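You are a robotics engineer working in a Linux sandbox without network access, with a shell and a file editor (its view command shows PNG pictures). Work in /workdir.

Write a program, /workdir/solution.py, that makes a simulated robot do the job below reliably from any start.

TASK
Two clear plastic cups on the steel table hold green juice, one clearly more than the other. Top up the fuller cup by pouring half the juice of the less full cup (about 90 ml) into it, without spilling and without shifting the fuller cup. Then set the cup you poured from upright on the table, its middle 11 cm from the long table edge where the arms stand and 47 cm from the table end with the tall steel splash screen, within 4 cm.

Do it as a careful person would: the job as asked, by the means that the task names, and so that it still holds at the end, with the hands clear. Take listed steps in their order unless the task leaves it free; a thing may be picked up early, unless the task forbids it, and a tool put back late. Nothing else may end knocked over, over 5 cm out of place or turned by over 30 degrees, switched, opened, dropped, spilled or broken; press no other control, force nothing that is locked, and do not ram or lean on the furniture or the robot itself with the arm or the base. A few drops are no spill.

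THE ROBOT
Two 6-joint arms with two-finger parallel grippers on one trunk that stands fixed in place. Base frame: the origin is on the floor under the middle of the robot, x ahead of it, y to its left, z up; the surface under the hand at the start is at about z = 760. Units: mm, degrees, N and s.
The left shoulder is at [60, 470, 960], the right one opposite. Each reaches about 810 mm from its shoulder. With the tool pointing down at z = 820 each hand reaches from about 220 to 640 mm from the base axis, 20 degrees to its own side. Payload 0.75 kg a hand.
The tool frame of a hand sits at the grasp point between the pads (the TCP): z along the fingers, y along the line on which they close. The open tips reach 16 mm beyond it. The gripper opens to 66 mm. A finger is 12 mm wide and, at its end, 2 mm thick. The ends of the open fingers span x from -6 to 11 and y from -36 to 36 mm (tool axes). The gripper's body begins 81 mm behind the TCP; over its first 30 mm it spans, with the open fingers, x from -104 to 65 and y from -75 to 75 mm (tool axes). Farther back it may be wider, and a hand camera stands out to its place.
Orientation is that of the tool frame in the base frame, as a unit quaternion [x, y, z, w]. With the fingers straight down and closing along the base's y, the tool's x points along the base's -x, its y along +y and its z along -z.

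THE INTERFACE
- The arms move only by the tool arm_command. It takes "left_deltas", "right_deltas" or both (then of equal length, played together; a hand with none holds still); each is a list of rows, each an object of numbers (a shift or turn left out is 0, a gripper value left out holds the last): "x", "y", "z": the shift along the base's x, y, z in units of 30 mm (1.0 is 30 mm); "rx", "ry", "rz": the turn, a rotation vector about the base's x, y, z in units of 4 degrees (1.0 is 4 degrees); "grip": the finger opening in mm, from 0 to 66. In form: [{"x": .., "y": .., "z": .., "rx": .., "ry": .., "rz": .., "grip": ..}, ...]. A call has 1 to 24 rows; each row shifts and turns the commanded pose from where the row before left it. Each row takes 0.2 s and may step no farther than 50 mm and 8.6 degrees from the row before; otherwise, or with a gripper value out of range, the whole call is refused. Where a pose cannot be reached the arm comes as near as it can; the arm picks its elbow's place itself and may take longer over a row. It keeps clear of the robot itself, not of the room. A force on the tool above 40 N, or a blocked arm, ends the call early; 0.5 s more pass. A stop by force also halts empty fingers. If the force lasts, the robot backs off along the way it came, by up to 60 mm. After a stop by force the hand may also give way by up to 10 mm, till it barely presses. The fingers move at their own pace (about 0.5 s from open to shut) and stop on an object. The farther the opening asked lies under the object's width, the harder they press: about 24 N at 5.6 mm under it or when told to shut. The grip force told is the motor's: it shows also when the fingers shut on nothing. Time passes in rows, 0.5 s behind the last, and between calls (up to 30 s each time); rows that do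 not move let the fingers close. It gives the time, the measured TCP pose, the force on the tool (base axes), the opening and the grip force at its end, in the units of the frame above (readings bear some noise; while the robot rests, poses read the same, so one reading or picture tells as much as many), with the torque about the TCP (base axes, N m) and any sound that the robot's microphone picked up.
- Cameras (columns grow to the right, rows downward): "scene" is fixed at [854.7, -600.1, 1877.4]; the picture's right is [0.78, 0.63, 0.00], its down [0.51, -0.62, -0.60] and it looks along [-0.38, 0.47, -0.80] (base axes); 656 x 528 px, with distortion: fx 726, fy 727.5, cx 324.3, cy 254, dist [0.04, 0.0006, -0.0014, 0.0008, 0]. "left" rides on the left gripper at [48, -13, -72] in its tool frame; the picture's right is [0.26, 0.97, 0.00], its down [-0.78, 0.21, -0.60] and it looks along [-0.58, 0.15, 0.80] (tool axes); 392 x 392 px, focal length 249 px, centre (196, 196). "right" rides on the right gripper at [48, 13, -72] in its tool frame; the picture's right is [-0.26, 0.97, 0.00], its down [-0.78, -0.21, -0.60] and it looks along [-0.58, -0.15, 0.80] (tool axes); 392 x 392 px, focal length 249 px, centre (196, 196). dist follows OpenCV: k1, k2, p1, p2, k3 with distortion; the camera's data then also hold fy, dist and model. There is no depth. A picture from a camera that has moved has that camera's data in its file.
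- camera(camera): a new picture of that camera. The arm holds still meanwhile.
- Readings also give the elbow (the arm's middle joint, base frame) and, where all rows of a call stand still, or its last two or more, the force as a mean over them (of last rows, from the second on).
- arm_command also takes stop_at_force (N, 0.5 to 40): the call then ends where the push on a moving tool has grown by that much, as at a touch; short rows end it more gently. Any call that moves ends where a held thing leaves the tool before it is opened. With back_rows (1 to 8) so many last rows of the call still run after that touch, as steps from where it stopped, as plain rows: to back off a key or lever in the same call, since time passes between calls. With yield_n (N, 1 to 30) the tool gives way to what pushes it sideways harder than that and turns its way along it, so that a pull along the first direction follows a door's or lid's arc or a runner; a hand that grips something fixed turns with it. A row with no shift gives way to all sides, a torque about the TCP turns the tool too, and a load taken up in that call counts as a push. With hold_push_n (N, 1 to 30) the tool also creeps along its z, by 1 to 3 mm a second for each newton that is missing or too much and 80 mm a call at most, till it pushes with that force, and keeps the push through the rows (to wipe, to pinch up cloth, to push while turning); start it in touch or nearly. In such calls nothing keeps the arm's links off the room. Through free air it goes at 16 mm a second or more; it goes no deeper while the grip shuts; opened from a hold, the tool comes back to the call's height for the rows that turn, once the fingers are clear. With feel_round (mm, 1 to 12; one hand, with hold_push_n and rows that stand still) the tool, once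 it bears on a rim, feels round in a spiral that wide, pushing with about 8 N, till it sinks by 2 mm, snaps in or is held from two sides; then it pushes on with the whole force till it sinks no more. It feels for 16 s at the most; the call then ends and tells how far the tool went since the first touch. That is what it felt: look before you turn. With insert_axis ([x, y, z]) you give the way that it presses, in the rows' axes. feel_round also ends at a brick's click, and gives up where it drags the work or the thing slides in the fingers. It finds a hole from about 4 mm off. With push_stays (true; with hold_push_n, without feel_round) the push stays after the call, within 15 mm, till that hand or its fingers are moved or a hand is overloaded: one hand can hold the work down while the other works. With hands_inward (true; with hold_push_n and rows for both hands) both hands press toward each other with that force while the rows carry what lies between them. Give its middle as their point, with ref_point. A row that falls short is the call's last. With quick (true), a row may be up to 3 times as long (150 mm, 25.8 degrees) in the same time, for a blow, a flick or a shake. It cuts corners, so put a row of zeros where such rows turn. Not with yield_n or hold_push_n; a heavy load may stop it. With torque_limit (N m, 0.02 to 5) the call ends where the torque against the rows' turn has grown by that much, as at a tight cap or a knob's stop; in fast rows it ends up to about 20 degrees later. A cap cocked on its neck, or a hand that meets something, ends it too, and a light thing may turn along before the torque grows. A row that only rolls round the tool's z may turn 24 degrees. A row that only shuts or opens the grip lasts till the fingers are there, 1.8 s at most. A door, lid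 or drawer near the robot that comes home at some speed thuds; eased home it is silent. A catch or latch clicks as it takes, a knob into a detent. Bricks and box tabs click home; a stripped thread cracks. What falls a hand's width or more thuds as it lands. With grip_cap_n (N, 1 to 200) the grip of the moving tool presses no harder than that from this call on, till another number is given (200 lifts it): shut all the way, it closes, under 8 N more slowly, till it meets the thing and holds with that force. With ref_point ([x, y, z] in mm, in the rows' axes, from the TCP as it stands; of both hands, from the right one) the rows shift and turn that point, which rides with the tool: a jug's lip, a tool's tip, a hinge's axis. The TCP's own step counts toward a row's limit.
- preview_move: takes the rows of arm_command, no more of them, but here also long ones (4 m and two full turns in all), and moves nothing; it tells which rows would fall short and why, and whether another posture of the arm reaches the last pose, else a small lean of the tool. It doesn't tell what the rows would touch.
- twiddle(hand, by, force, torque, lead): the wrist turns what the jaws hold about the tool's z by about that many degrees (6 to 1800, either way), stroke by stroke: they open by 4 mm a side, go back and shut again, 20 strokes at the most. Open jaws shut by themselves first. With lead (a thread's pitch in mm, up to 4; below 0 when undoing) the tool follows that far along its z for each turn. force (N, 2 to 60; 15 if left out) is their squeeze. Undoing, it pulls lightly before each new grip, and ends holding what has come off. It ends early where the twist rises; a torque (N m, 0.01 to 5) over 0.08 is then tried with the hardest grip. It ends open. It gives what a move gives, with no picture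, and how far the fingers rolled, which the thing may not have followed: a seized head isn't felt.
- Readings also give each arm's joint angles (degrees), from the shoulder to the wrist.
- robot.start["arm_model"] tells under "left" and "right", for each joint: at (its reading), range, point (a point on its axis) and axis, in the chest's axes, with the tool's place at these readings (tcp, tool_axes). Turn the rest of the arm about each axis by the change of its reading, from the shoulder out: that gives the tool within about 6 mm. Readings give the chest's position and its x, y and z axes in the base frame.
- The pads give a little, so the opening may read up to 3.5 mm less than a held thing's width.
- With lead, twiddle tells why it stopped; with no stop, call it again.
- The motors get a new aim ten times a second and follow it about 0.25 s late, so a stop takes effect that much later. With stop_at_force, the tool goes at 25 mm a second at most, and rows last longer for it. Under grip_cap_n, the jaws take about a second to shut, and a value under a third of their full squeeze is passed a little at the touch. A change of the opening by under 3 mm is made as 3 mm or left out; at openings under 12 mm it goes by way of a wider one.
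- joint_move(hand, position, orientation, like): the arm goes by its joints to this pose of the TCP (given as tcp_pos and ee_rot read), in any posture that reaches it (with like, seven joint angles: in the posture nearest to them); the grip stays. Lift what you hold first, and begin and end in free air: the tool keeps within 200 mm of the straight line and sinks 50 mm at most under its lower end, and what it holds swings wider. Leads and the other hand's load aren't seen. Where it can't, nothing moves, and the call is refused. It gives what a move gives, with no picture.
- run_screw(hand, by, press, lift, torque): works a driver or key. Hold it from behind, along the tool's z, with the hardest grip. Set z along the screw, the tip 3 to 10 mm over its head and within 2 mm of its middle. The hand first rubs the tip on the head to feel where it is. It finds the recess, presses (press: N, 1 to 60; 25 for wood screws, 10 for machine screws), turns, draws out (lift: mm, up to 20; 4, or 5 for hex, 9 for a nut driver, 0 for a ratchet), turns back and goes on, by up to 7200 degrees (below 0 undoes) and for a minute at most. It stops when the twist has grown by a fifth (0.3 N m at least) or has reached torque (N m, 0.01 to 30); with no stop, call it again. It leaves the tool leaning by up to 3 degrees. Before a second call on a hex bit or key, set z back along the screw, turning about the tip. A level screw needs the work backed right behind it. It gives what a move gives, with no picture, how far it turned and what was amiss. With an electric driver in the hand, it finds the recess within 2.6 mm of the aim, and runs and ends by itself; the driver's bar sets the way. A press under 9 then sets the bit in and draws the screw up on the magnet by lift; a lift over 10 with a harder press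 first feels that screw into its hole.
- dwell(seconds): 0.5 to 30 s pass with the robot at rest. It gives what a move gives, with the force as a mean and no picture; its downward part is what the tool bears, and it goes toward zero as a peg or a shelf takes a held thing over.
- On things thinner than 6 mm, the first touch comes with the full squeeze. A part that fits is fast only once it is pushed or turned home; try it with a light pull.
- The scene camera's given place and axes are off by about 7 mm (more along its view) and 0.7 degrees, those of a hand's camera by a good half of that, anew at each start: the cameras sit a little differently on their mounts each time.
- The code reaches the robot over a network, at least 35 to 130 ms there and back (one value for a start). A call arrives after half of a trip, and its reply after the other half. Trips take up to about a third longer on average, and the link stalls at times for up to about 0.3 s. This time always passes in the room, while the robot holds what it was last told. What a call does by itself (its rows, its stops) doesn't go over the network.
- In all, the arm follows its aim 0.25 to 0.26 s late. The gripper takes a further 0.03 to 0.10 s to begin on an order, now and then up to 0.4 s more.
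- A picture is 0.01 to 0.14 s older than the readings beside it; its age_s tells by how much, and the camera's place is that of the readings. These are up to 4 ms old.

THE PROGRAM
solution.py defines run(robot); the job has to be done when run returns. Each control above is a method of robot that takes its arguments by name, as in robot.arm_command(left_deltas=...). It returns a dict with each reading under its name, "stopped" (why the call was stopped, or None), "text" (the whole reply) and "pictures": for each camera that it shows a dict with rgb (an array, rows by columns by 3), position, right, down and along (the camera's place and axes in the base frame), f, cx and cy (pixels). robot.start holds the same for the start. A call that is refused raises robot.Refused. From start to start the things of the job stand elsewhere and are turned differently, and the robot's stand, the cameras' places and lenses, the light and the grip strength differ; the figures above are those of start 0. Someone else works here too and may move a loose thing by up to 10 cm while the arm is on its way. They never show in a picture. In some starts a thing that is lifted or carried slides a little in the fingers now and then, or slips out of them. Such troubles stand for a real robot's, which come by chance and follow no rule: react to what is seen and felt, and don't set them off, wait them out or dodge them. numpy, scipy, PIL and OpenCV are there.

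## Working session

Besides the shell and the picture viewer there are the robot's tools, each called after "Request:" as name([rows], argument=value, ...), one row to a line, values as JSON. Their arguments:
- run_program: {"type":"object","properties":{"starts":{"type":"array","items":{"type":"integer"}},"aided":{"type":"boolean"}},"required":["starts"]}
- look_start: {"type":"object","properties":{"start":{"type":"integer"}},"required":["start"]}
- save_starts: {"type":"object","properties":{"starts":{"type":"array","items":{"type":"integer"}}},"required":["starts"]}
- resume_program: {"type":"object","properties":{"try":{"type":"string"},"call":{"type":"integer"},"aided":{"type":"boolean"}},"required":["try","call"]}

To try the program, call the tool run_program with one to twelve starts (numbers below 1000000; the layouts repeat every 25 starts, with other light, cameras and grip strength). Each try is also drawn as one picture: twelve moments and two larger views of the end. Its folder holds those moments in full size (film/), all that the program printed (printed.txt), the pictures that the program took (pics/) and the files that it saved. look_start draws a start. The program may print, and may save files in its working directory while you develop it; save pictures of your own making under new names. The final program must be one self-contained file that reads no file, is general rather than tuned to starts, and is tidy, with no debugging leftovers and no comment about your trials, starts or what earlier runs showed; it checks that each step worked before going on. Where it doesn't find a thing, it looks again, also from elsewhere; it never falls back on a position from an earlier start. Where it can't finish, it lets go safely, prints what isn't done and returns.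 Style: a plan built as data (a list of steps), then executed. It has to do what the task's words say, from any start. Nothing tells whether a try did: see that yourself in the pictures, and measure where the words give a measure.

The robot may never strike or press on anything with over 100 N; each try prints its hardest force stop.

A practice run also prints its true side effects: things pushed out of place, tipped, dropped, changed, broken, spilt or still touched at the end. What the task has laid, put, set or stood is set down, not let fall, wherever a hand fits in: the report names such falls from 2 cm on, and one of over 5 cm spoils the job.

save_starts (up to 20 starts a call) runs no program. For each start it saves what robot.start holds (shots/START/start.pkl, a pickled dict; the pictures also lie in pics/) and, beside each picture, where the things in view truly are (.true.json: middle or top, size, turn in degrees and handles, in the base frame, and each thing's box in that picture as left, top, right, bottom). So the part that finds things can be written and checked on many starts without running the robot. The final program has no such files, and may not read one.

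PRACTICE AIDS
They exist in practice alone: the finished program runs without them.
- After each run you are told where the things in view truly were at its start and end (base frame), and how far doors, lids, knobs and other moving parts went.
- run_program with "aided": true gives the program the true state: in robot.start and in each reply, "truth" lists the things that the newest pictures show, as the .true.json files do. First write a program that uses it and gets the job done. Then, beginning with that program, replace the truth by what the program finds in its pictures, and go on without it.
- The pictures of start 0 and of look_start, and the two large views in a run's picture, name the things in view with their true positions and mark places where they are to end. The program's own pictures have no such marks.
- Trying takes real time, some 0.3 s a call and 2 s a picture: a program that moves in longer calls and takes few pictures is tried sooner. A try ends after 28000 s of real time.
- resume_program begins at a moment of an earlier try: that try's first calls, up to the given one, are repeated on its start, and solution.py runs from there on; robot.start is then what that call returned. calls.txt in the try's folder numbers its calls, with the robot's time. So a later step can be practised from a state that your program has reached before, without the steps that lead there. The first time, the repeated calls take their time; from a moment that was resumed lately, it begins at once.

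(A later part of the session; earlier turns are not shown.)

```bash
cd /workdir; cat src/a_head.py src/e_kin.py src/f_room.py
```

```text
from contextlib import suppress
from functools import cached_property
from itertools import combinations, count, product
from typing import Callable, NamedTuple

import cv2
import numpy as np
from scipy.optimize import brentq, least_squares
from scipy.spatial.distance import cdist
from scipy.spatial.transform import Rotation

TABLE_Z = 760.0
UP = np.array([0.0, 0.0, 1.0])

# The cup, in its own frame: origin in the middle of its foot, z along its axis.
CUP_H = 125.0
RIM_R, RIM_Z, BEAD = 45.5, 123.3, 3.5
WALL_R, JUICE_R, TAPER = 28.2, 29.0, 0.121


class Failed(Exception):
    """A step did not work."""


class NoWay(Failed):
    """An empty hand has no free way to where it should go."""


def rot(axis, degrees):
    """Rotation about "x", "y" or "z"; an array of angles gives an array of matrices."""
    angle = np.radians(np.asarray(degrees, float))
    k = "xyz".index(axis)
    i, j = (k + 1) % 3, (k + 2) % 3
    matrix = np.zeros(angle.shape + (3, 3))
    matrix[..., k, k] = 1
    matrix[..., i, i] = matrix[..., j, j] = np.cos(angle)
    matrix[..., j, i] = np.sin(angle)
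    matrix[..., i, j] = -np.sin(angle)
    return matrix


def turn_of(matrix):
    return np.degrees(Rotation.from_matrix(matrix).as_rotvec())


def turned(vector):
    return cv2.Rodrigues(np.radians(np.asarray(vector, float)))[0]


def unit(v):
    return v / np.linalg.norm(v, axis=-1, keepdims=True)


def aligning(a, b):
    """The least rotation that takes direction a to direction b."""
    axis = np.cross(a, b)
    sine = np.linalg.norm(axis)
    return turned(axis / max(sine, 1e-12) * np.degrees(np.arctan2(sine, a @ b)))


def angle_between(a, b):
    return np.degrees(np.arccos(np.clip(unit(a) @ unit(b), -1, 1)))


SIDES = ("left", "right")
SHOULDER = {"left": np.array([60.0, 470.0, 960.0]), "right": np.array([60.0, -470.0, 960.0])}
UPPER_ARM, FOREARM, HAND, ELBOW_OFFSET = 305.9, 300.0, 199.8, 11.31
JOINT_SIGNS = {"left": np.array([-1, 1, 1, -1, 1, -1]), "right": np.ones(6)}

# Balls that cover a hand: x, y, z in its tool frame, and radius.
HAND_BALLS = np.array([(2, y, z, r) for y, z, r in [(28, 6, 12), (34, -22, 17), (40, -54, 24), (50, -100, 33)]
                       for y in (-y, y)]
                      + [(0, 0, -105, 36), (46, 0, -84, 24), (-45, 0, -112, 26), (-80, 0, -104, 36),
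                         (0, 0, -150, 44), (0, 0, -200, 50)], float)
FINGER_BALLS = 6


def arm_pose(side, q):
    """Elbow, wrist, TCP and tool axes for joint angles q, or for rows of them."""
    q = np.asarray(q, float)
    base = rot("z", q[..., 0])
    elbow = SHOULDER[side] + UPPER_ARM * (base @ rot("y", q[..., 1] + ELBOW_OFFSET))[..., 2]
    forearm = base @ rot("y", q[..., 1] + q[..., 2])
    wrist = elbow + FOREARM * forearm[..., 2]
    tool = forearm @ rot("z", q[..., 3]) @ rot("y", q[..., 4]) @ rot("z", q[..., 5])
    return elbow, wrist, wrist + HAND * tool[..., 2], tool


def joints_for(side, tcp, tool):
    """Joint angles for a pose of the tool, or for rows of them. Out of reach, the elbow is straight."""
    x, y, z = np.moveaxis(tcp - HAND * tool[..., 2] - SHOULDER[side], -1, 0)
    cosine = np.clip((x * x + y * y + z * z - UPPER_ARM ** 2 - FOREARM ** 2) / (2 * UPPER_ARM * FOREARM), -1, 1)
    bend = np.arccos(cosine)
    lift = np.arctan2(np.hypot(x, y), z) - np.arctan2(FOREARM * np.sin(bend), UPPER_ARM + FOREARM * cosine)
    heading, lift, bend = np.degrees([np.arctan2(y, x), lift, bend])
    m = np.swapaxes(rot("z", heading) @ rot("y", lift + bend), -1, -2) @ tool
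    wrist = np.degrees([np.arctan2(m[..., 1, 2], m[..., 0, 2]), np.arccos(np.clip(m[..., 2, 2], -1, 1)),
                        np.arctan2(m[..., 2, 1], -m[..., 2, 0])])
    return np.stack([heading, lift - ELBOW_OFFSET, bend + ELBOW_OFFSET, *wrist], -1)


def joint_room(q):
    """How far the joints are from their limits, weighed like millimetres.

    A stretched elbow counts as a limit: there the joints' friction reads as a force that stops the arm.
    """
    _, shoulder, elbow, roll, pitch, spin = np.moveaxis(q, -1, 0)
    return np.min([3 * (70 - shoulder), 3 * (shoulder + 60), 2 * (elbow - 50), 3 * (150 - elbow),
                   3 * (165 - np.abs(roll)), 2.5 * (pitch - 15), 5 * (124 - pitch), 3 * (171 - np.abs(spin))], 0)


def arm_balls(side, q):
    """Centres and radii of balls that cover the arm, the fingers' first."""
    elbow, wrist, tcp, tool = arm_pose(side, q)
    hand = tcp[..., None, :] + HAND_BALLS[:, :3] @ np.swapaxes(tool, -1, -2)
    links = [elbow + share * (end - elbow) for end, shares in ((wrist, (0, 0.2, 0.4, 0.6, 0.8)), (SHOULDER[side], (0.3, 0.6)))
             for share in shares]
    return np.concatenate([hand, np.stack(links, -2)], -2), np.r_[HAND_BALLS[:, 3], [45.0] * len(links)]


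def camera_mount(side):
    """Place and axes of a hand's camera in its tool frame."""
    sign = 1 if side == "left" else -1
    axes = np.array([[0.26 * sign, 0.97, 0], [-0.78, 0.21 * sign, -0.6], [-0.58, 0.15 * sign, 0.8]]).T
    return np.array([48.0, -13.0 * sign, -72.0]), Rotation.from_matrix(axes).as_matrix()


def between(a, b, steps):
    return np.linspace(np.asarray(a, float), np.asarray(b, float), steps)


class Arm:
    """One arm. Its joint angles are true ones: the readings plus the offsets found by calibration."""

    def __init__(self, robot, side, readings):
        self.robot, self.side, self.readings = robot, side, readings
        self.offsets = np.zeros(6)
        self.resync()

    def __getitem__(self, name):
        return self.readings[f"{self.side}_{name}"]

    @property
    def read_joints(self):
        return np.delete(self["joint angles"], 2) * JOINT_SIGNS[self.side]

    @property
    def joints(self):
        return self.read_joints + self.offsets

    @property
    def pose(self):
        return arm_pose(self.side, self.joints)[2:]

    def resync(self):
        """Take the commanded pose to be the one that leaves the arm at rest where it is."""
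        self.trim, self.lean = np.zeros(6), np.zeros(6)
        self.aim = arm_pose(self.side, self.command_for(self.read_joints))[2:]

    def command_for(self, q):
        """What to command so that the soft joints, with their sag and friction, get to the readings q."""
        reach = (306 * np.sin(np.radians(q[1] + ELBOW_OFFSET)) + 200 * np.sin(np.radians(q[1] + q[2]))) / 400
        sag = np.array([0, -1.5 * reach, -0.25, 0, 0, 0])
        friction = np.array([0.18, 0.25 + 0.9 * abs(reach), 0.48, 0.2, 0.27, 0.24])
        return q + sag + self.trim + friction * self.lean

    def send(self, rows):
        self.readings.update(self.robot.arm_command(**{f"{self.side}_deltas": rows}))
        if self.readings["stopped"]:
            self.resync()
            raise Failed(f"the {self.side} arm was stopped: {self.readings['stopped']}")

    def grip(self, opening):
        self.send([{"grip": float(opening)}, {}])

    def play(self, path, rest=0):
        """One row for each posture of the path, then rows of rest."""
        rows, at = [], self.read_joints
        for q in np.asarray(path) - self.offsets:
            moves = np.abs(q - at) > np.where((q - at) * self.lean < 0, [0.2, 0.3, 0.3, 0.4, 0.4, 0.4], 0.05)
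            self.lean = np.where(moves, np.sign(q - at), self.lean)
            at = np.where(moves, q, at)
            tcp, tool = arm_pose(self.side, self.command_for(at))[2:]
            shift, turn = tcp - self.aim[0], turn_of(tool @ self.aim[1].T)
            parts = 1 + int(max(np.linalg.norm(shift) / 48, np.linalg.norm(turn) / 8.3))
            steps = np.r_[shift / 30, turn / 4] / parts
            rows += [dict(zip(("x", "y", "z", "rx", "ry", "rz"), map(float, steps)))] * parts
            self.aim = tcp, tool
        rows += [{}] * rest
        for chunk in np.array_split(np.arange(len(rows)), 1 + (len(rows) - 1) // 24):
            self.send([rows[k] for k in chunk])
        short = at - self.read_joints
        if np.abs(short).max() > 6:
            self.resync()
            raise Failed(f"the {self.side} arm fell short of its aim")
        return short

    def follow(self, path, pace=(28.0, 5.0), within=None, rest=0):
        """Go along a dense path of postures, at most so many mm and degrees a row, easing in and out.

        With within (mm), go on correcting till the tool is that near the path's end.
        """
        path = np.vstack([self.joints, path])
        _, _, tcp, tool = arm_pose(self.side, path)
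        turns = np.linalg.norm(turn_of(tool[1:] @ np.swapaxes(tool[:-1], 1, 2)), axis=1)
        cost = np.max([np.linalg.norm(np.diff(tcp, axis=0), axis=1) / pace[0], turns / pace[1],
                       np.abs(np.diff(path, axis=0)).max(1) / (1.6 * pace[1])], 0)
        done = np.r_[0, np.cumsum(cost + 1e-9)]
        rows = int(np.ceil(done[-1] + min(2.0, done[-1])))
        speeds = np.minimum(np.minimum(np.arange(rows) + 1, rows - np.arange(rows)), 3)
        marks = np.cumsum(speeds) / speeds.sum() * done[-1]
        short = self.play(np.stack([np.interp(marks, done, column) for column in path.T], 1), rest)
        for _ in range(5):
            self.trim = np.clip(self.trim + 0.9 * np.clip(short, -0.8, 0.8), -2, 2)
            now, axes = self.pose
            miss = np.linalg.norm(now - tcp[-1]), np.linalg.norm(turn_of(axes @ tool[-1].T))
            if within is None or (miss[0] < within and miss[1] < 0.4 * within):
                break
            short = self.play(path[-1:])

    def straight(self, tcp, tool):
        """The postures along a straight line from here to a pose."""
        start, axes = self.pose
        shares = np.linspace(0, 1, 13)[1:, None]
        tools = Rotation.from_rotvec(np.radians(shares * turn_of(tool @ axes.T))).as_matrix() @ axes
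        return joints_for(self.side, start + shares * (tcp - start), tools)


# What stands round the work place. Each is a rectangle, grown by a radius, with the height of its top:
# x from, x to, y from, y to, radius, top. x runs from the table's near edge, y from its end with the screen.
FIXTURES = np.array([
    (200, 370, -280, -266, 78, 955),      # juicer
    (315, 315, -273, -273, 38, 995),      # its chute
    (228, 250, -352, -195, 8, 940),       # its latches
    (120, 200, -305, -240, 5, 845),       # its pulp box
    (435, 435, -626, -626, 50, 980),      # stack of cups
    (473, 473, -488, -488, 36, 912),      # pusher
    (567, 567, -742, -742, 65, 1000),     # straws
    (335, 345, -905, -868, 85, 995),      # jug
    (132, 132, -838, -838, 92, 830),      # cloth
    (0, 300, -1300, -1060, 10, 1230),     # sealer
    (0, 620, -12, 30, 5, 1310),           # splash screen
], float)
STAND = np.array([(-200, 200, -580, 580, 0, 862)], float)
# Where things may stand while the table's corner is not known, in the base frame.
UNSURVEYED = np.array([(240, 1000, -900, 900, 0, 900), (370, 1000, 100, 900, 0, 1000), (470, 1000, -900, 900, 0, 1000),
                       (240, 1000, 450, 900, 0, 1310), (240, 1000, -900, -400, 0, 1230)], float)
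# The layer over the table in which a cup may stand anywhere.
CUP_LAYER = np.array([(200, 1000, -900, 900, 0, TABLE_Z + CUP_H)], float)

LIP = np.array([46.0, 0.0, CUP_H])
HEIGHTS = (30.0, 160.0)
BITE = 30.0  # how far the grasp point goes past the rim
STAND_OFF = BITE + 73
LEAST_ROOM, FAIR_ROOM, AMPLE = 3.0, 12.0, 42.0
POUR_TILTS = np.array([0, 20, 45, 58, 70, 80.0])
NO_BALLS = np.zeros((0, 3)), np.zeros(0)
CUP_BALLS = np.array([(0, 0, z, r) for z, r in [(24, 34), (52, 37), (78, 41), (98, 46)]], float)


def cup_block(place):
    return np.array([(place[0], place[0], place[1], place[1], 48, TABLE_Z + CUP_H)])


def clearance(points, blocks):
    """Distance of each point from the nearest of the blocks."""
    p = points[..., None, :]
    dx = np.maximum(np.maximum(blocks[:, 0] - p[..., 0], p[..., 0] - blocks[:, 1]), 0)
    dy = np.maximum(np.maximum(blocks[:, 2] - p[..., 1], p[..., 1] - blocks[:, 3]), 0)
    aside, above = np.hypot(dx, dy) - blocks[:, 4], p[..., 2] - blocks[:, 5]
    return np.where((aside > 0) & (above > 0), np.hypot(aside, above), np.maximum(aside, above)).min(-1)


def ball_gap(a, b):
    """Least distance from a set of balls, or from each of several, to another set."""
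    centres, radii = b[0].reshape(-1, 3), np.broadcast_to(b[1], b[0].shape[:-1]).ravel()
    gaps = (cdist(a[0].reshape(-1, 3), centres) - radii).min(1).reshape(a[0].shape[:-1])
    return (gaps - a[1]).min(-1)


def arm_room(side, q, blocks, cups=(), others=None):
    """How much room the arm has in each posture: to its limits, the table, blocks, cups and other balls."""
    centres, radii = arm_balls(side, q)
    every = np.vstack([blocks] + [cup_block(place) for place in cups])
    gaps = np.minimum(clearance(centres, every), centres[..., 2] - TABLE_Z) - radii
    room = np.minimum(joint_room(q), gaps.min(-1))
    return room if others is None else np.minimum(room, ball_gap((centres, radii), others) - 15)


class Hold:
    """The pose of the tool in the frame of the cup it holds. The pouring lip is at +x."""

    def __init__(self, side, position, axes):
        self.side, self.position, self.axes = side, position, axes

    @classmethod
    def pinch(cls, side, flip, pitch):
        """Fingers astride the wall, leaning along it by pitch."""
        axes = rot("y", -7.0) @ rot("z", 90 * flip) @ np.diag([1.0, -1.0, -1.0]) @ rot("y", -pitch)
        return cls(side, np.array([-41.5, 5 * np.sign(axes[1, 2]), CUP_H + BITE * axes[2, 2]]), axes)

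    def with_lip(self, lip):
        """The same hold with the lip so many degrees from opposite the pinch, and how far that turns the cup's frame."""
        turn = np.degrees(np.arctan2(-self.position[1], -self.position[0])) + lip
        return Hold(self.side, rot("z", -turn) @ self.position, rot("z", -turn) @ self.axes), turn

    def tool(self, foot, axes):
        return foot + axes @ self.position, axes @ self.axes

    def cup(self, tcp, tool):
        axes = tool @ self.axes.T
        return tcp - axes @ self.position, axes

    def joints(self, foot, axes, back=0.0):
        """The posture that holds the cup there, or that has drawn back from it by so much."""
        tcp, tool = self.tool(foot, axes)
        return joints_for(self.side, tcp - back * tool[..., 2], tool)

    def balls(self, foot, axes):
        """Balls that cover the arm and the cup."""
        centres, radii = arm_balls(self.side, self.joints(foot, axes))
        cup = foot[..., None, :] + CUP_BALLS[:, :3] @ np.swapaxes(axes, -1, -2)
        return np.concatenate([centres, cup], -2), np.r_[radii, CUP_BALLS[:, 3]]

    def room(self, foot, axes, blocks, other_cup, pouring=False):
        """Room for the arm and the cup. While pouring, the cup itself keeps its own distance to the other."""
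        cup = foot[..., None, :] + CUP_BALLS[:, :3] @ np.swapaxes(axes, -1, -2)
        near = blocks if pouring else np.vstack([blocks, cup_block(other_cup)])
        gaps = (clearance(cup, near) - CUP_BALLS[:, 3]).min(-1) + 10
        return np.minimum(gaps, arm_room(self.side, self.joints(foot, axes), blocks, [other_cup]))

    def standing_room(self, place, headings, blocks, other_cup):
        """Room for taking or leaving the cup on the table."""
        foot, axes = standing(place, headings)
        return np.minimum(self.room(foot, axes, blocks, other_cup),
                          arm_room(self.side, self.joints(foot, axes, STAND_OFF), blocks, [other_cup]))


def standing(place, heading, height=0.0):
    """Foot and axes of an upright cup, for one heading or several."""
    axes = rot("z", heading)
    return np.broadcast_to([place[0], place[1], TABLE_Z + height], axes.shape[:-1]), axes


def pouring(target, heading, tilt, height=HEIGHTS[0]):
    """Foot and axes of the cup that pours into the one at target. Upright, its foot is at height."""
    heading, tilt = np.broadcast_arrays(heading, tilt)
    back = np.interp(tilt, [0, 45], [85, 17])
    over = np.interp(tilt, [0, 15, 45, 55, 70, 85], [height, max(height - 38, 44), 46, 36, 25, 20])
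    axes = rot("z", heading) @ rot("y", tilt)
    lip = np.array([target[0], target[1], TABLE_Z + CUP_H]) + over[..., None] * UP - back[..., None] * rot("z", heading)[..., 0]
    return lip - axes @ LIP, axes


class Way(NamedTuple):
    """A carry at a height, bowed to one side, that ends at a heading; and the least room on it and after it."""

    merit: float
    room: float
    heading: float = 0.0
    height: float = HEIGHTS[0]
    bow: float = 0.0
    lip: float = 0.0


NO_WAY = Way(-np.inf, -np.inf)
HEADINGS = np.arange(-180.0, 180.0, 15.0)
PITCHES = ((32, 0), (42, 5), (50, 15))  # with their costs: the more the fingers lean, the poorer the pinch
LIPS = (0.0, 20.0, -20.0, 40.0, -40.0)
CARRIES = [(HEIGHTS[0], bow, abs(bow) / 30) for bow in (0, 40, -40, 90, -90)] + [(HEIGHTS[1], 0, 22)]


def carrying(start, heading, end, way):
    """Feet and axes along a carry."""
    shares = np.linspace(0, 1, 14)
    turn = (way.heading - heading + 180) % 360 - 180
    feet = between([*start[:2], TABLE_Z + way.height], [*end[:2], TABLE_Z + way.height], len(shares))
    aside = np.cross(UP, feet[-1] - feet[0])
    feet += way.bow * np.sin(np.pi * shares)[:, None] * aside / max(np.linalg.norm(aside), 20)
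    return feet, rot("z", heading + shares * turn)


def plan_carry(hold, start, heading, end, end_heading, receiver, blocks, end_room):
    """The best carry: low and straight if that leaves room. end_room is the room there at each of the heights."""
    best, turn = NO_WAY, abs((heading - end_heading + 180) % 360 - 180)
    for height, bow, cost in CARRIES:
        most, cost = min(end_room[HEIGHTS.index(height)], AMPLE), cost + 0.03 * turn
        if most - cost > best.merit:
            way = Way(0, 0, end_heading, height, bow)
            room = min(hold.room(*carrying(start, heading, end, way), blocks, receiver).min(), most)
            best = max(best, way._replace(merit=room - cost - 3 * max(FAIR_ROOM - room, 0), room=room))
    return best


def plan_rest(hold, start, heading, goal, receiver, blocks, to_beat=-np.inf):
    """The best way to take the held cup to the goal and leave it there."""
    room = hold.standing_room(goal, HEADINGS, blocks, receiver)
    return max((plan_carry(hold, start, heading, goal, HEADINGS[k], receiver, blocks, [room[k]] * 2)
                for k in np.argsort(-room)[:6] if room[k] > to_beat), default=NO_WAY)


def plan_pour(hold, start, heading, goal, receiver, blocks, to_beat=-np.inf):
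    """The best way to take the held cup to the receiver, pour, and still get to the goal."""
    best, tilts = NO_WAY, POUR_TILTS[:, None]
    for lip in LIPS:
        (turned_hold, turn), cost = hold.with_lip(lip), abs(lip) / 8
        room = np.array([turned_hold.room(*pouring(receiver, HEADINGS, tilts, height), blocks, receiver, True).min(0)
                         for height in HEIGHTS])
        for k in np.argsort(-room[0])[:6]:
            if min(room[0, k], AMPLE) - cost < max(best.merit, to_beat, -15):
                break
            beside = pouring(receiver, HEADINGS[k], 0.0)[0]
            there = plan_carry(turned_hold, start, heading + turn, beside, HEADINGS[k], receiver, blocks, room[:, k])
            back = plan_rest(turned_hold, beside, HEADINGS[k], goal, receiver, blocks)
            least = min(there.room, back.room)
            merit = least + there.merit - there.room + back.merit - back.room - cost
            best = max(best, there._replace(merit=merit, room=least, lip=lip))
    return best


def plan_grasp(source, goal, receiver, blocks, plan_next, least_room=LEAST_ROOM):
    """The pinch and the heading that leave most room for all that follows, or None."""
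    best, best_merit = None, -np.inf
    for (pitch, cost), side, flip in product(PITCHES, SIDES, (1, -1)):
        hold = Hold.pinch(side, flip, pitch)
        room = hold.standing_room(source, HEADINGS, blocks, receiver)
        for k in np.argsort(-room)[:5]:
            if room[k] > max(best_merit + cost, LEAST_ROOM):
                way = plan_next(hold, source, HEADINGS[k], goal, receiver, blocks, best_merit + cost)
                merit = way.merit - max(0, way.room - room[k]) - cost
                if way.room > least_room and merit > best_merit:
                    best, best_merit = (hold, HEADINGS[k]), merit
    return best
```

```bash
cd /workdir; cat src/i_job.py
```

```text
# Looks at the table's corner: hand, place of its camera, heading of the picture's down, row of the corner.
CORNER_LOOKS = [("left", (450, 250, 1140), 140, 150), ("left", (270, 320, 1190), 0, 70),
                ("right", (300, 80, 1100), 0, 70), ("left", (350, 150, 1140), 120, 150),
                ("left", (150, 300, 1100), 300, 150), ("right", (400, 50, 1140), 250, 110)]
CORNER_SEARCH = (300, 565), (150, 190)
CUP_SEARCH = (240, -575), (250, 360)


class Known:
    """A cup with juice: its latest sighting, and the levels read in it from near by."""

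    def __init__(self, name, sighting, levels):
        self.name, self.seen, self.levels, self.lost = name, sighting, levels, False
        self.place, self.checked = sighting.place, 0.0

    @property
    def level(self):
        return float(np.median(self.levels))


def other_side(side):
    return SIDES[1 - SIDES.index(side)]


def apart(a, b):
    return np.linalg.norm(a[:2] - b[:2])


class Cell:
    """The robot at its table: moving about safely, and looking."""

    def __init__(self, robot):
        self.robot, self.readings = robot, dict(robot.start)
        self.arms = {side: Arm(robot, side, self.readings) for side in SIDES}
        self.calibration = Calibration()
        self.first_shots = [self.shot(camera, robot.start) for camera in Calibration.CAMERAS]
        self.corner_looks, self.corner_rays = list(CORNER_LOOKS), []
        self.corner, self.corner_doubt = None, 40.0
        self.cups, self.hold = [], None
        self.poor_eyes = []

    @property
    def blocks(self):
        if self.corner is None:
            return np.vstack([STAND, UNSURVEYED])
        return np.vstack([STAND, FIXTURES + np.r_[np.repeat(self.corner, 2), self.corner_doubt, 0]])

    @property
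    def held(self):
        """Foot and axes of the cup in the hand."""
        return self.hold.cup(*self.arms[self.hold.side].pose)

    def room(self, side, q, keep_clear=NO_BALLS):
        """Room for an empty hand, which keeps above all places where a cup could stand."""
        other = other_side(side)
        balls = arm_balls(other, self.arms[other].joints) if self.hold is None else self.hold.balls(*self.held)
        return arm_room(side, q, np.vstack([self.blocks, CUP_LAYER]), others=join_balls(balls, keep_clear))

    def route(self, side, end):
        """A free way for an empty hand to a posture, or None."""
        start = self.arms[side].joints
        needed = min(self.room(side, np.array([start, end])).min() - 4, 22)

        def raised(q, by):
            return q + [0, -by, 0, 0, 0.5 * by * (q[4] < 100), 0]

        def tucked(q):
            return np.array([q[0], -8, 92, 0, 88, q[5]])

        stops = [[]] + [[raised(start, a), raised(end, b)] for a, b in ((0, 10), (10, 0), (10, 10), (20, 20), (32, 32))]
        stops += [[raised(start, a), tucked(start), tucked(end), raised(end, b)] for a, b in product((0, 15), repeat=2)]
        for way in stops:
            corners = [start, *way, end]
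            path = np.vstack([between(a, b, 14) for a, b in zip(corners, corners[1:])])
            if self.room(side, path).min() >= needed:
                return path
        return None

    def go(self, side, postures, within=None):
        """Go to the first of the postures that has a free way."""
        for q in postures:
            if within is None and np.abs(q - self.arms[side].joints).max() < 2:
                return
            path = self.route(side, q)
            if path is not None:
                self.arms[side].follow(path, within=within)
                return
        raise NoWay(f"the {side} arm has no free way")

    def park(self, side, keep_clear=NO_BALLS):
        """Take an empty hand back over the stand."""
        headings = np.array([55, 40, 70, 25, 85, 10]) * JOINT_SIGNS[side][0]
        postures = np.array([[heading, -18, 102, 0, 90, heading] for heading in headings], float)
        room = np.minimum(self.room(side, postures, keep_clear), 45)
        self.go(side, postures[np.argsort(-room, kind="stable")])

    def eye(self, side):
        tcp, tool = self.arms[side].pose
        return tcp + tool @ camera_mount(side)[0]

    def watch(self, side, scenes, keep_clear=NO_BALLS):
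        """Bring a hand's camera to where it best sees the scenes: each is points, their weight and balls in the way."""
        points = np.vstack([scene[0] for scene in scenes])
        middle = (points.min(0) + points.max(0)) / 2
        heading, rise, distance, row = grid(np.arange(0, 360, 15.0), (14, 24, 34, 46, 60),
                                            (240, 300, 370, 450), (80, 150)).T
        eyes = middle + distance[:, None] * (rot("z", heading) @ rot("y", -rise))[..., 0]
        q = looking(side, eyes, middle, row)
        room = self.room(side, q, keep_clear)
        q, eyes, rise, distance, room = (column[room > 18] for column in (q, eyes, rise, distance, room))
        if len(q) == 0:
            raise NoWay(f"the {side} hand has no place to look from")
        merit = sum(weight * in_sight(side, q, marks, hiders).mean(1) for marks, weight, hiders in scenes)
        merit /= sum(scene[1] for scene in scenes)
        sight_lines = middle + np.linspace(0.2, 1, 8)[:, None, None] * (eyes - middle)
        merit -= 0.3 * (clearance(sight_lines, self.blocks).min(0) < 20)
        merit -= (distance - 240) / 1500 + np.abs(rise - 24) / 300 + np.maximum(35 - room, 0) / 100
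        for eye in self.poor_eyes:
            merit -= 0.5 * np.exp(-np.sum((eyes - eye) ** 2, 1) / 90 ** 2)
        self.go(side, q[np.argsort(-merit)[:25]])

    def standing_scene(self, place, weight=1.0, hiders=NO_BALLS):
        balls = [cup_balls(cup.place) for cup in self.cups if apart(cup.place, place) > 60]
        return cup_marks([*place, TABLE_Z], UP), weight, join_balls(hiders, *balls)

    def shot(self, camera, reply=None):
        picture = (reply or self.robot.camera(camera=camera))["pictures"][camera]
        joints = self.arms[camera].read_joints if camera in SIDES else None
        return Shot(camera, picture, joints, self.calibration.errors[camera])

    def calibrate(self):
        self.calibration.solve()
        for side, arm in self.arms.items():
            arm.offsets = self.calibration.errors[side][:6]

    def corner_estimates(self):
        places = []
        for shot, offset in self.corner_rays:
            self.calibration.correct(shot)
            ray = shot.axes @ offset
            places.append((shot.origin + ray * (TABLE_Z - shot.origin[2]) / ray[2])[:2])
        return places

    def settle_corner(self, tolerance):
        """Take the corner from the two looks that agree best, if they agree well enough."""
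        pair = min(combinations(self.corner_estimates(), 2), key=lambda pair: apart(*pair), default=None)
        if pair is None or apart(*pair) > tolerance:
            return False
        self.corner = np.mean(pair, 0)
        return True

    def find_table(self, tolerance=60.0):
        """Find the corner of the table's near edge and its end with the screen."""
        while not self.settle_corner(tolerance):
            if not self.corner_looks:
                self.corner_looks = list(CORNER_LOOKS)
                raise Failed("the table's corner was not found")
            side, eye, heading, row = self.corner_looks.pop(0)
            guess = np.median(self.corner_estimates() or [CORNER_SEARCH[0]], 0)
            shifts = grid(*[(0, -35, 35)] * 3)
            q = looking(side, eye + shifts, np.r_[guess + [20, -20], TABLE_Z + 20], row, rot("z", heading)[:, 0])
            if side == "right" or self.calibration.sightings:
                self.park(other_side(side))
            room = self.room(side, q)
            order = np.argsort(np.linalg.norm(shifts, axis=1) / 10 - np.minimum(room, 25))
            if room.max() > 10:
                self.go(side, q[order][room[order] > 10])
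                shot = self.shot(side)
                corner, clearness = find_corner(shot, *CORNER_SEARCH)
                if clearness > 0.42:
                    self.corner_rays.append((shot, (corner - shot.origin) @ shot.axes))

    def scan(self, shot, middle, span, tries):
        """Sightings of the cups with juice that stand free on the table within span of middle."""
        fixtures = FIXTURES + np.r_[np.repeat(self.corner, 2), 0, 0]
        return [Sighting(shot, cup) for cup in standing_cups(shot, middle, span, tries)
                if cup.support[RIM] > 0.25 and clearance(cup.foot + 60 * cup.axis, fixtures) > 10]

    def find_cups(self):
        """Find the two cups in the first pictures and look at them with both hands, till each was seen twice."""
        middle, span = self.corner + CUP_SEARCH[0], CUP_SEARCH[1]
        sightings = [sighting for shot in self.first_shots for sighting in self.scan(shot, middle, span, 10)]
        for looks in range(7):
            groups = self.two_best(sightings)
            near = [[sighting for sighting in group if sighting.shot not in self.first_shots] for group in groups]
            if any(sighting.shot.camera == "left" for group in near for sighting in group):
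                self.corner_doubt = 0.0
            self.settle_corner(np.inf)
            if len(near) == 2 and min(map(len, near)) >= (2 if looks < 5 else 1):
                break
            if looks == 6:
                raise Failed("two cups with juice were not found")
            scenes = [self.standing_scene(group[-1].place, 1 / (1 + len(seen)),
                                          join_balls(NO_BALLS, *[cup_balls(g[-1].place) for g in groups if g is not group]))
                      for group, seen in zip(groups, near)]
            if len(groups) < 2 or looks > 3:
                scenes += [self.standing_scene(middle + shift, 0.4) for shift in grid((-130, 60), (-130, 130))]
            side = SIDES[looks % 2]
            self.park(other_side(side))
            self.watch(side, scenes)
            self.poor_eyes.append(self.eye(side))
            sightings += self.scan(self.shot(side), middle, span, 10)
        self.poor_eyes = []
        near.sort(key=lambda group: np.median([sighting.level for sighting in group]))
        self.cups = [Known(name, group[-1], [s.level for s in group if s.quality > max(t.quality for t in group) - 0.25])
                     for name, group in zip(("less full cup", "fuller cup"), near)]
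        if self.cups[1].level - self.cups[0].level < 5:
            raise Failed("neither cup is clearly fuller")

    def two_best(self, sightings):
        """Group the sightings by cup, keep the two surest groups, and calibrate by them."""
        groups = {}
        for sighting in sightings:
            self.calibration.correct(sighting.shot)
        for sighting in sorted(sightings, key=lambda sighting: -sighting.quality):
            leader = min(groups, key=lambda leader: apart(leader.place, sighting.place), default=None)
            if leader is None or apart(leader.place, sighting.place) > 65:
                leader = sighting
            groups.setdefault(leader, []).append(sighting)

        def sureness(group):
            return sum(s.quality ** 2 * (1 if s.shot in self.first_shots else 3) for s in group)

        best = [sorted(group, key=sightings.index) for group in sorted(groups.values(), key=sureness, reverse=True)[:2]]
        for group in best:
            label = next(Sighting.labels)
            for sighting in group:
                sighting.label = label
        self.calibration.sightings = sum(best, [])
        self.calibrate()
        return best

    def spot(self, shot, known, levels, spans=(20, 125)):
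        """A sighting of a known cup with its level between the levels, near its place or where it was moved to."""
        rivals = [cup.place for cup in self.cups if cup is not known and not cup.lost]
        for span in spans:
            for sighting in self.scan(shot, known.place, (span, span), 3 if span < 50 else 8):
                if (sighting.quality > 0.45 and levels[0] < sighting.level < levels[1]
                        and all(apart(sighting.place, place) > 60 for place in rivals)):
                    return sighting
        return None

    def note(self, known, sighting, stayed=False):
        """Take in a sighting from a new posture. Gives how far the cup is from where it was thought to be."""
        if stayed or apart(sighting.place, known.place) < 15 and not known.lost:
            sighting.label = known.seen.label
        self.calibration.sightings.append(sighting)
        self.calibrate()
        before = known.place
        known.place = self.calibration.places.get(sighting.label, sighting.place)
        known.seen, known.lost, known.checked = sighting, False, self.readings["t"]
        return apart(known.place, before)

    def locate(self, known, levels, sides):
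        """Look for a cup from one place after another."""
        for side in sides:
            if self.hold is None:
                self.park(other_side(side))
            around = [self.standing_scene(known.place + shift, 0.25) for shift in grid((-55, 55), (-55, 55))]
            self.watch(side, [self.standing_scene(known.place)] + around * known.lost)
            sighting = self.spot(self.shot(side), known, levels)
            if sighting is not None:
                self.note(known, sighting)
                return
            self.poor_eyes.append(self.eye(side))
        raise Failed(f"the {known.name} was not found standing on the table")
```

```bash
cd /workdir; cat src/j_pour.py
```

```text
GOAL = np.array([110.0, -470.0])  # from the table's corner by the screen
GOAL_TOLERANCE = 40.0
ML_PER_DEGREE = 10.0


class Job(Cell):
    """The steps of the job. Each one checks its result, and raises Failed where that is not right."""

    def __init__(self, robot):
        super().__init__(robot)
        self.pinch = self.grasp_heading = self.way = self.pour_place = self.rest_place = None
        self.near_cup = None
        self.tilt, self.poured, self.stops, self.pours = 0.0, 0.0, 0, 0
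        self.topped_up = self.in_place = False

    @property
    def source(self):
        return self.cups[0]

    @property
    def receiver(self):
        return self.cups[1]

    @property
    def observer(self):
        return other_side(self.pinch.side)

    @property
    def volume(self):
        """What the less full cup held at first."""
        return juice_volume(self.source.level)

    @property
    def source_levels(self):
        level = level_for(max(self.volume - self.poured, 5))
        return level - (25 if self.pours and not self.topped_up else 9), level + 9

    @property
    def receiver_levels(self):
        most = level_for(juice_volume(self.receiver.level) + self.volume) if self.pours else self.receiver.level
        return self.receiver.level - 6, most + 6

    @property
    def goal(self):
        """The place asked for, shifted within its tolerance if the fuller cup stands too near."""
        goal = self.corner + GOAL
        away = goal - self.receiver.place
        return goal + unit(away) * np.clip(125 - np.linalg.norm(away), 0, 0.6 * GOAL_TOLERANCE)

    @property
    def stopovers(self):
        """Free places for taking the cup anew, those nearest to the arm by the fuller cup first."""
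        shoulder = min(SHOULDER.values(), key=lambda shoulder: apart(shoulder, self.receiver.place))
        places = [*(self.goal + 60 * rot("z", np.arange(0, 360, 30))[:, :2, 0]), self.source.place]
        free = [place for place in places if apart(place, self.receiver.place) > 130 and place[0] > self.corner[0] + 55]
        return sorted(free, key=lambda place: apart(place, shoulder)) + [self.source.place]

    @property
    def wanted_room(self):
        """A first grasp has to leave fair room for the pour, as a second one may do better."""
        return LEAST_ROOM if self.stops else FAIR_ROOM

    def confirm_table(self):
        self.find_table(30.0)

    def choose_grasp(self):
        """A grasp for all that is left to do, or else one for taking the cup to a stopover."""
        options = [(self.goal, plan_rest, LEAST_ROOM) if self.topped_up else (self.goal, plan_pour, self.wanted_room)]
        options += [(place, plan_rest, LEAST_ROOM) for place in self.stopovers if apart(place, self.source.place) > 30]
        options += [] if self.topped_up else [(self.goal, plan_pour, LEAST_ROOM)]
        for place, plan_next, least_room in options:
            plan = plan_grasp(self.source.place, place, self.receiver.place, self.blocks, plan_next, least_room)
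            if plan is not None:
                return plan
        self.source.lost = True
        raise Failed("no grasp leaves room for the job")

    def reach(self):
        """Choose a grasp, bring that hand over the less full cup, and see that the cup is still there."""
        if self.source.lost:
            first = SIDES[0] if self.pinch is None else self.pinch.side
            self.locate(self.source, self.source_levels, (first, other_side(first)) * 2)
        self.pinch, self.grasp_heading = self.choose_grasp()
        side, pose = self.pinch.side, standing(self.source.place, self.grasp_heading)
        over = self.pinch.joints(*pose, STAND_OFF)
        self.park(self.observer, join_balls(arm_balls(side, over), self.pinch.balls(*pose)))
        self.go(side, [over], within=4)
        shot = self.shot(side)
        sighting = self.spot(shot, self.source, self.source_levels)
        if sighting is None:
            self.source.lost = True
            raise Failed("the less full cup is not where it was")
        if self.note(self.source, sighting) > 10:
            raise Failed("the less full cup stands elsewhere than thought")

    def grasp(self):
        """Pinch the cup's rim, with a last look before the fingers go astride it."""
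        side, axes = self.pinch.side, rot("z", self.grasp_heading)
        arm, foot = self.arms[side], self.source.seen.middle - 90 * UP
        self.near_cup, self.in_place = side, False
        arm.grip(46)
        tcp, tool = self.pinch.tool(foot, axes)
        arm.follow(arm.straight(tcp - (BITE + 28) * tool[:, 2], tool), (12, 3), within=2)
        guess = Cup(foot, UP, level_for(max(self.volume - self.poured, 5)))
        shot = self.shot(side)
        cup = max((fit_cup(shot, guess, None, (6, 1.5, 5), reaches) for reaches in ((5, 4, 3, 2, 2), (14, 9, 6, 4, 3, 2, 2))),
                  key=lambda cup: cup.support[RIM])
        if cup.support[RIM] < 0.35 or np.linalg.norm(cup.mouth - guess.mouth) > 12:
            raise Failed("the cup's rim is not under the fingers")
        arm.follow(arm.straight(*self.pinch.tool(cup.mouth - CUP_H * UP, axes)), (12, 3), within=2)
        arm.grip(0)
        if not 1.5 < arm["finger_gap"] < 17:
            raise Failed("the fingers did not close on the rim")
        self.hold = self.pinch

    def move_cup(self, feet, axes, pace, within=None, rest=0):
        self.arms[self.hold.side].follow(self.hold.joints(feet, axes), pace, within, rest)
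        if not self.holding():
            raise Failed("the cup has slipped out of the fingers")

    def holding(self):
        return self.hold is not None and self.arms[self.hold.side]["finger_gap"] > 1.0

    def held_at(self):
        """Place and heading of the held cup."""
        foot, axes = self.held
        return foot[:2], np.degrees(np.arctan2(axes[1, 0], axes[0, 0]))

    def raise_to(self, height, within=4):
        place, heading = self.held_at()
        feet = between(self.held[0], [*place, TABLE_Z + height], 6)
        self.move_cup(feet[1:], rot("z", np.full(5, heading)), (10, 3), within)

    def lift(self):
        self.raise_to(HEIGHTS[0])

    def take_to(self, place, way):
        if abs(self.held[0][2] - TABLE_Z - way.height) > 12:
            self.raise_to(way.height)
        self.move_cup(*carrying(*self.held_at(), place, way), (14, 4), within=4)

    def swept(self, place, way):
        """Balls of the arm and the cup on a carry, rise and descent included."""
        feet, axes = carrying(*self.held_at(), place, way)
        ends = [self.hold.balls(*standing(place, way.heading, height)) for height in (0, way.height / 2)]
        return join_balls(self.hold.balls(feet, axes), *ends)

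    def held_scene(self, foot, axes, weight):
        centres, radii = self.hold.balls(foot, axes)
        arm = centres[FINGER_BALLS:-len(CUP_BALLS)], radii[FINGER_BALLS:-len(CUP_BALLS)] - 6
        return cup_marks(foot, axes[:, 2]), weight, join_balls(arm, cup_balls(self.receiver.place))

    def receiver_scene(self, foot, axes, weight):
        centres, radii = self.hold.balls(foot, axes)
        return cup_marks([*self.receiver.place, TABLE_Z], UP), weight, (centres, radii - 6)

    def find_held(self, shot, wide, least=0.45):
        """The held cup in a shot, or None. A wide search also finds it when it has swung in the fingers."""
        foot, axes = self.held
        level = level_for(max(self.volume - self.poured, 5), angle_between(axes[:, 2], UP))
        guess, pivot = Cup(foot, axes[:, 2], level), self.arms[self.hold.side].pose[0]

        def merit(cup):
            return quality(cup) - 0.03 * np.clip(abs(cup.level - level) - (3 if self.tilt < 50 else 12), 0, 5)

        near = fit_cup(shot, guess, UP, (4.0, 2.0, 10.0))
        cups = search_cups(shot, guess, grid(*[np.arange(-21, 22, 3.0)] * 3), [level], 4, UP, (6.0, 3.0, 15.0))
        if wide and max(map(merit, cups + [near])) < 0.65:
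            for swing in (-24, -16, -8, 8, 16, 24):
                turn = turned(swing * axes[:, 0])
                cups += search_cups(shot, Cup(pivot + turn @ (foot - pivot), turn @ axes[:, 2]),
                                    grid(*[np.arange(-20, 21, 4.0)] * 3), [level], 2, UP, (8.0, 6.0, 20.0))
        cups = [cup for cup in cups if merit(cup) > merit(near) + 0.1 and apart(cup.mouth, guess.mouth) < 35]
        cup = max(cups, key=merit, default=near)
        return cup if merit(cup) > least and cup.support[RIM] > 0.25 else None

    def see_held(self, shot):
        """Find the held cup and take in how it sits in the hand, trusting the picture less along its line of sight."""
        cup = self.find_held(shot, wide=self.tilt == 0)
        if cup is not None:
            foot, axes = self.held
            tcp, tool = self.arms[self.hold.side].pose
            sight = cup.mouth - shot.origin
            distrust = np.clip(np.linalg.norm(sight) / 600 + 2 * (0.7 - quality(cup)), 0.1, 0.9)
            gain = np.clip(4 * quality(cup) - 1.6, 0, 1) * (np.eye(3) - distrust * np.outer(unit(sight), unit(sight)))
            mouth = foot + CUP_H * axes[:, 2]
            mouth += gain @ (cup.mouth - mouth)
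            axes = aligning(axes[:, 2], unit(axes[:, 2] + gain @ (cup.axis - axes[:, 2]))) @ axes
            self.hold = Hold(self.hold.side, (tcp - mouth + CUP_H * axes[:, 2]) @ axes, axes.T @ tool)
        return cup

    def has_slid(self, shot):
        cup = self.find_held(shot, wide=False, least=0.55)
        foot, axes = self.held
        return cup is not None and shot.aside(cup.mouth, foot + CUP_H * axes[:, 2]) > 11

    def see_receiver(self, new_posture=False):
        """Check that the fuller cup is in its place and read its level. Gives the shot."""
        receiver = self.receiver
        expected, slack = (np.r_[receiver.place, TABLE_Z + 90], 13) if new_posture else (receiver.seen.middle, 5)
        for _ in range(2):
            shot = self.shot(self.observer)
            sighting = self.spot(shot, receiver, self.receiver_levels, spans=(16,))
            if sighting is not None and shot.aside(sighting.middle, expected) < slack:
                break
        else:
            receiver.lost = True
            self.poor_eyes.append(self.eye(self.observer))
            raise Failed("the fuller cup is not seen where it was")
        if new_posture:
            self.note(receiver, sighting, stayed=True)
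        receiver.checked = self.readings["t"]
        if self.pours:
            self.poured = juice_volume(sighting.level) - juice_volume(receiver.level)
        else:
            receiver.levels.append(sighting.level)
        return shot

    def carry(self):
        """Have the free hand watch the fuller cup, and bring the held cup beside it."""
        if self.receiver.lost:
            self.locate(self.receiver, self.receiver_levels, [self.observer] * 3)
        self.way = way = plan_pour(self.hold, *self.held_at(), self.goal, self.receiver.place, self.blocks)
        if way.room < self.wanted_room:
            self.put_down()
            raise Failed("this grasp leaves too little room to pour")
        self.hold = self.hold.with_lip(way.lip)[0]
        poses = pouring(self.receiver.place, way.heading, np.array([0, 25, 50, 72, 80.0]), way.height)
        scenes = [self.held_scene(poses[0][k], poses[1][k], weight) for k, weight in ((0, 0.5), (2, 1), (3, 1))]
        scenes += [self.receiver_scene(poses[0][k], poses[1][k], weight) for k, weight in ((0, 1), (2, 1.5), (3, 2))]
        scenes.append(self.receiver_scene(*self.held, 2))
        self.watch(self.observer, scenes, join_balls(self.hold.balls(*poses), self.swept(poses[0][0], way)))
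        self.see_receiver(new_posture=True)
        self.take_to(pouring(self.receiver.place, way.heading, 0.0)[0], way)

    def tip(self, tilt, pace, rest=0):
        """Turn the held cup to a tilt, with its lip over the fuller cup."""
        tilts = np.linspace(self.tilt, tilt, 12)
        self.tilt = max(self.tilt, tilt)
        self.move_cup(*pouring(self.pour_place, self.way.heading, tilts, self.way.height), (10, pace), 4, rest)
        self.tilt = tilt

    def lead_in(self):
        """Bring the lip over the fuller cup, short of pouring, and see on the way how the cup sits in the hand."""
        seen = []
        for tilt in (0.0, 25.0, 45.0):
            self.tip(tilt, 3.0)
            shot = self.shot(self.observer) if tilt == 25 else self.see_receiver()
            if tilt > 0 and seen[0] and self.has_slid(shot):
                raise Failed("the cup has slid in the fingers")
            cup = self.see_held(shot)
            seen.append(cup is not None)
            if tilt == 0 and cup is not None and not self.pours and quality(cup) > 0.6:
                self.source.levels.append(cup.level)
            if tilt == 0 and self.hold.position[2] > CUP_H - 3 and self.stops < 3:
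                self.put_down()
                raise Failed("the cup hung by the fingertips")
            poses = pouring(self.pour_place, self.way.heading, POUR_TILTS, self.way.height)
            if self.hold.room(*poses, self.blocks, self.pour_place, pouring=True).min() < LEAST_ROOM:
                raise Failed("the cup hangs so that this way leaves no room to pour")
        if not any(seen):
            self.poor_eyes.append(self.eye(self.observer))
            raise Failed("the held cup is not seen well enough to pour")

    def pour(self):
        """Tilt by small steps, watching the level in the fuller cup, till half the juice is over."""
        self.pour_place = self.receiver.place
        self.lead_in()
        self.pours += 1
        tilt, limit = brim_tilt(self.volume - max(self.poured, 0)) - 2, brim_tilt(self.volume / 2) + 3 + 2 * self.pours
        for _ in range(24):
            before = self.poured
            self.tip(min(tilt, limit), 0.8, rest=3)
            shot = self.see_receiver()
            flow, missing = self.poured - before, self.volume / 2 - self.poured
            if missing < 1.5 + 0.2 * flow or (tilt > limit + 2 and flow < 1):
                break
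            if self.pours < 3 and self.has_slid(shot):
                raise Failed("the cup has slid in the fingers")
            tilt += np.clip((missing - 0.7 * flow) / ML_PER_DEGREE, 0.4 * (flow < 2.5), 2.0)
        self.right_cup()

    def right_cup(self):
        """Turn the cup back, letting the last drops fall into the other."""
        if self.tilt > 48:
            self.tip(48.0, 2.0, rest=4)
        self.tip(0.0, 3.0)

    def check_pour(self):
        """Measure what the one cup has gained and the other has lost."""
        cup = self.see_held(self.see_receiver())
        lost = self.poured if cup is None else self.volume - juice_volume(cup.level)
        if abs(lost - self.poured) > 20:
            print(f"the less full cup seems to have lost {lost:.0f} ml, the fuller one to have gained {self.poured:.0f}")
        if max(self.poured, lost - 10) < self.volume / 2 - 8:
            raise Failed(f"only {self.poured:.0f} ml have gone over")
        self.topped_up = True

    def choose_rest(self):
        """After the pour, the goal or a place close to it. Before, or if the held cup has no way there, a stopover."""
        near_goal = sorted(self.goal + grid((0, 11, -11), (0, 11, -11)), key=lambda place: apart(place, self.goal))
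        self.way = NO_WAY
        for places, enough in ((near_goal * self.topped_up, LEAST_ROOM), (self.stopovers, -15)):
            for place in places:
                way = plan_rest(self.hold, *self.held_at(), place, self.receiver.place, self.blocks)
                if way.room > self.way.room + 2:
                    self.rest_place, self.way = place, way
                if self.way.room > 1.5 * FAIR_ROOM:
                    break
            if self.way.room > enough:
                return
        raise Failed("there is no free way to a place for the cup")

    def bring(self):
        """Carry the cup to over its place, with the free hand out of its way."""
        if self.receiver.lost or self.readings["t"] - self.receiver.checked > 20:
            self.locate(self.receiver, self.receiver_levels, [self.observer] * 3)
        self.take_to_rest()

    def take_to_rest(self):
        self.choose_rest()
        swept = self.swept(self.rest_place, self.way)
        if ball_gap(arm_balls(self.observer, self.arms[self.observer].joints), swept) < 25:
            self.park(self.observer, swept)
        self.take_to(self.rest_place, self.way)
        if self.way.height > HEIGHTS[0]:
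            self.raise_to(HEIGHTS[0])

    def set_down(self):
        """Lower the cup till the table bears it, and let go."""
        with suppress(NoWay):
            self.see_hanging(self.rest_place, self.way.heading)
        self.lower(self.rest_place, self.way.heading)
        self.let_go()

    def see_hanging(self, place, heading):
        """See how the cup hangs over its place, and set it straight."""
        pose = standing(place, heading, 15)
        leaving = arm_balls(self.hold.side, self.hold.joints(*pose, STAND_OFF))
        for _ in range(2):
            self.watch(self.observer, [self.held_scene(*pose, 1)], join_balls(self.hold.balls(*pose), leaving))
            if self.see_held(self.shot(self.observer)) is not None:
                self.move_cup(*standing(place, [heading], 20.0), (8, 2), within=3)
                self.see_held(self.shot(self.observer))
                return
            self.poor_eyes.append(self.eye(self.observer))

    def lower(self, place, heading):
        """Go down in small steps till the arm lags behind and the table pushes back."""
        arm, free = self.arms[self.hold.side], []
        self.move_cup(*standing(place, [heading], 13.0), (8, 2))
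        for height in np.arange(9.0, -25.0, -3.0):
            self.move_cup(*standing(place, [heading], height), (8, 2))
            push, lag = arm["contact_force"][2], self.held[0][2] - TABLE_Z - height
            if height < 1 and (push - np.median(free) > 5 and lag > 1.5 or lag > 7):
                return
            free.append(push)
        raise Failed("the table was not felt under the cup")

    def let_go(self):
        """Open the fingers and draw them back from the rim."""
        arm = self.arms[self.near_cup]
        if self.hold is not None:
            self.source.place = self.held[0][:2]
        arm.grip(42)
        self.hold, self.tilt, self.source.lost = None, 0.0, True
        tcp, tool = arm.pose
        back = np.clip((TABLE_Z + CUP_H + 50 - tcp[2]) / max(-tool[2, 2], 0.4), 20, STAND_OFF)
        arm.follow(arm.straight(tcp - back * tool[:, 2], tool), (10, 3))
        self.near_cup = None
        arm.grip(66)

    def put_down(self):
        self.stops += 1
        self.take_to_rest()
        self.set_down()

    def check_place(self):
        """See that the cup stands upright at the goal."""
        self.park(self.pinch.side)
        sighting = self.spot(self.shot(self.observer), self.source, self.source_levels)
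        if sighting is None:
            self.locate(self.source, self.source_levels, (self.observer, self.pinch.side) * 2)
        else:
            self.note(self.source, sighting)
        miss = apart(self.source.place, self.goal)
        if miss > 0.55 * GOAL_TOLERANCE:
            raise Failed(f"the cup stands {miss:.0f} mm from its place")
        self.in_place = True

    def clear(self):
        for side in SIDES:
            self.park(side)

    def recover(self):
        """After a failure: an upright cup in the hand, or an open hand clear of the cup."""
        if self.holding():
            if self.tilt > 0:
                self.right_cup()
        elif self.near_cup is not None:
            self.let_go()

    def wind_up(self):
        """Put the cup down if it is held, and take the hands back."""
        self.recover()
        if self.hold is not None:
            self.put_down()
        self.clear()


class Step(NamedTuple):
    """One step: what it does, what it needs, and the step to go on from when it fails."""

    name: str
    action: Callable
    again_from: str
    needs_cup: bool = False
    for_pour: bool = False


PLAN = [
    Step("find the table", Job.find_table, "find the table"),
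    Step("find the cups", Job.find_cups, "find the cups"),
    Step("confirm the table", Job.confirm_table, "confirm the table"),
    Step("reach", Job.reach, "reach"),
    Step("grasp", Job.grasp, "reach"),
    Step("lift", Job.lift, "lift", needs_cup=True),
    Step("carry", Job.carry, "carry", needs_cup=True, for_pour=True),
    Step("pour", Job.pour, "carry", needs_cup=True, for_pour=True),
    Step("check the pour", Job.check_pour, "carry", needs_cup=True, for_pour=True),
    Step("bring", Job.bring, "bring", needs_cup=True),
    Step("set down", Job.set_down, "bring", needs_cup=True),
    Step("check the place", Job.check_place, "reach"),
    Step("clear the hands", Job.clear, "clear the hands"),
]
TRIES = 5


def run(robot):
    job, names = Job(robot), [step.name for step in PLAN]
    failures, k, troubled = dict.fromkeys(names, 0), 0, False
    while k < len(PLAN) and failures[PLAN[k].name] < TRIES:
        step = PLAN[k]
        try:
            if troubled:
                job.recover()
                troubled = False
            if step.needs_cup and job.hold is None:
                k = names.index("check the place" if job.topped_up else "reach")
                continue
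            if not (step.for_pour and job.topped_up):
                step.action(job)
            k += 1
        except (Failed, robot.Refused) as trouble:
            print(f"{step.name}: {trouble}")
            failures[step.name] += 1
            troubled = True
            if failures[step.name] < TRIES:
                k = names.index(step.again_from)
    if k < len(PLAN):
        try:
            job.wind_up()
        except (Failed, robot.Refused) as trouble:
            print(f"winding up: {trouble}")
        print("not done: " + ", ".join(names[k:]))
    if job.pours:
        print(f"poured {job.poured:.0f} ml of {job.volume:.0f} ml")
    if job.in_place:
        print(f"the cup stands {apart(job.source.place, job.corner + GOAL):.0f} mm from its place")
```

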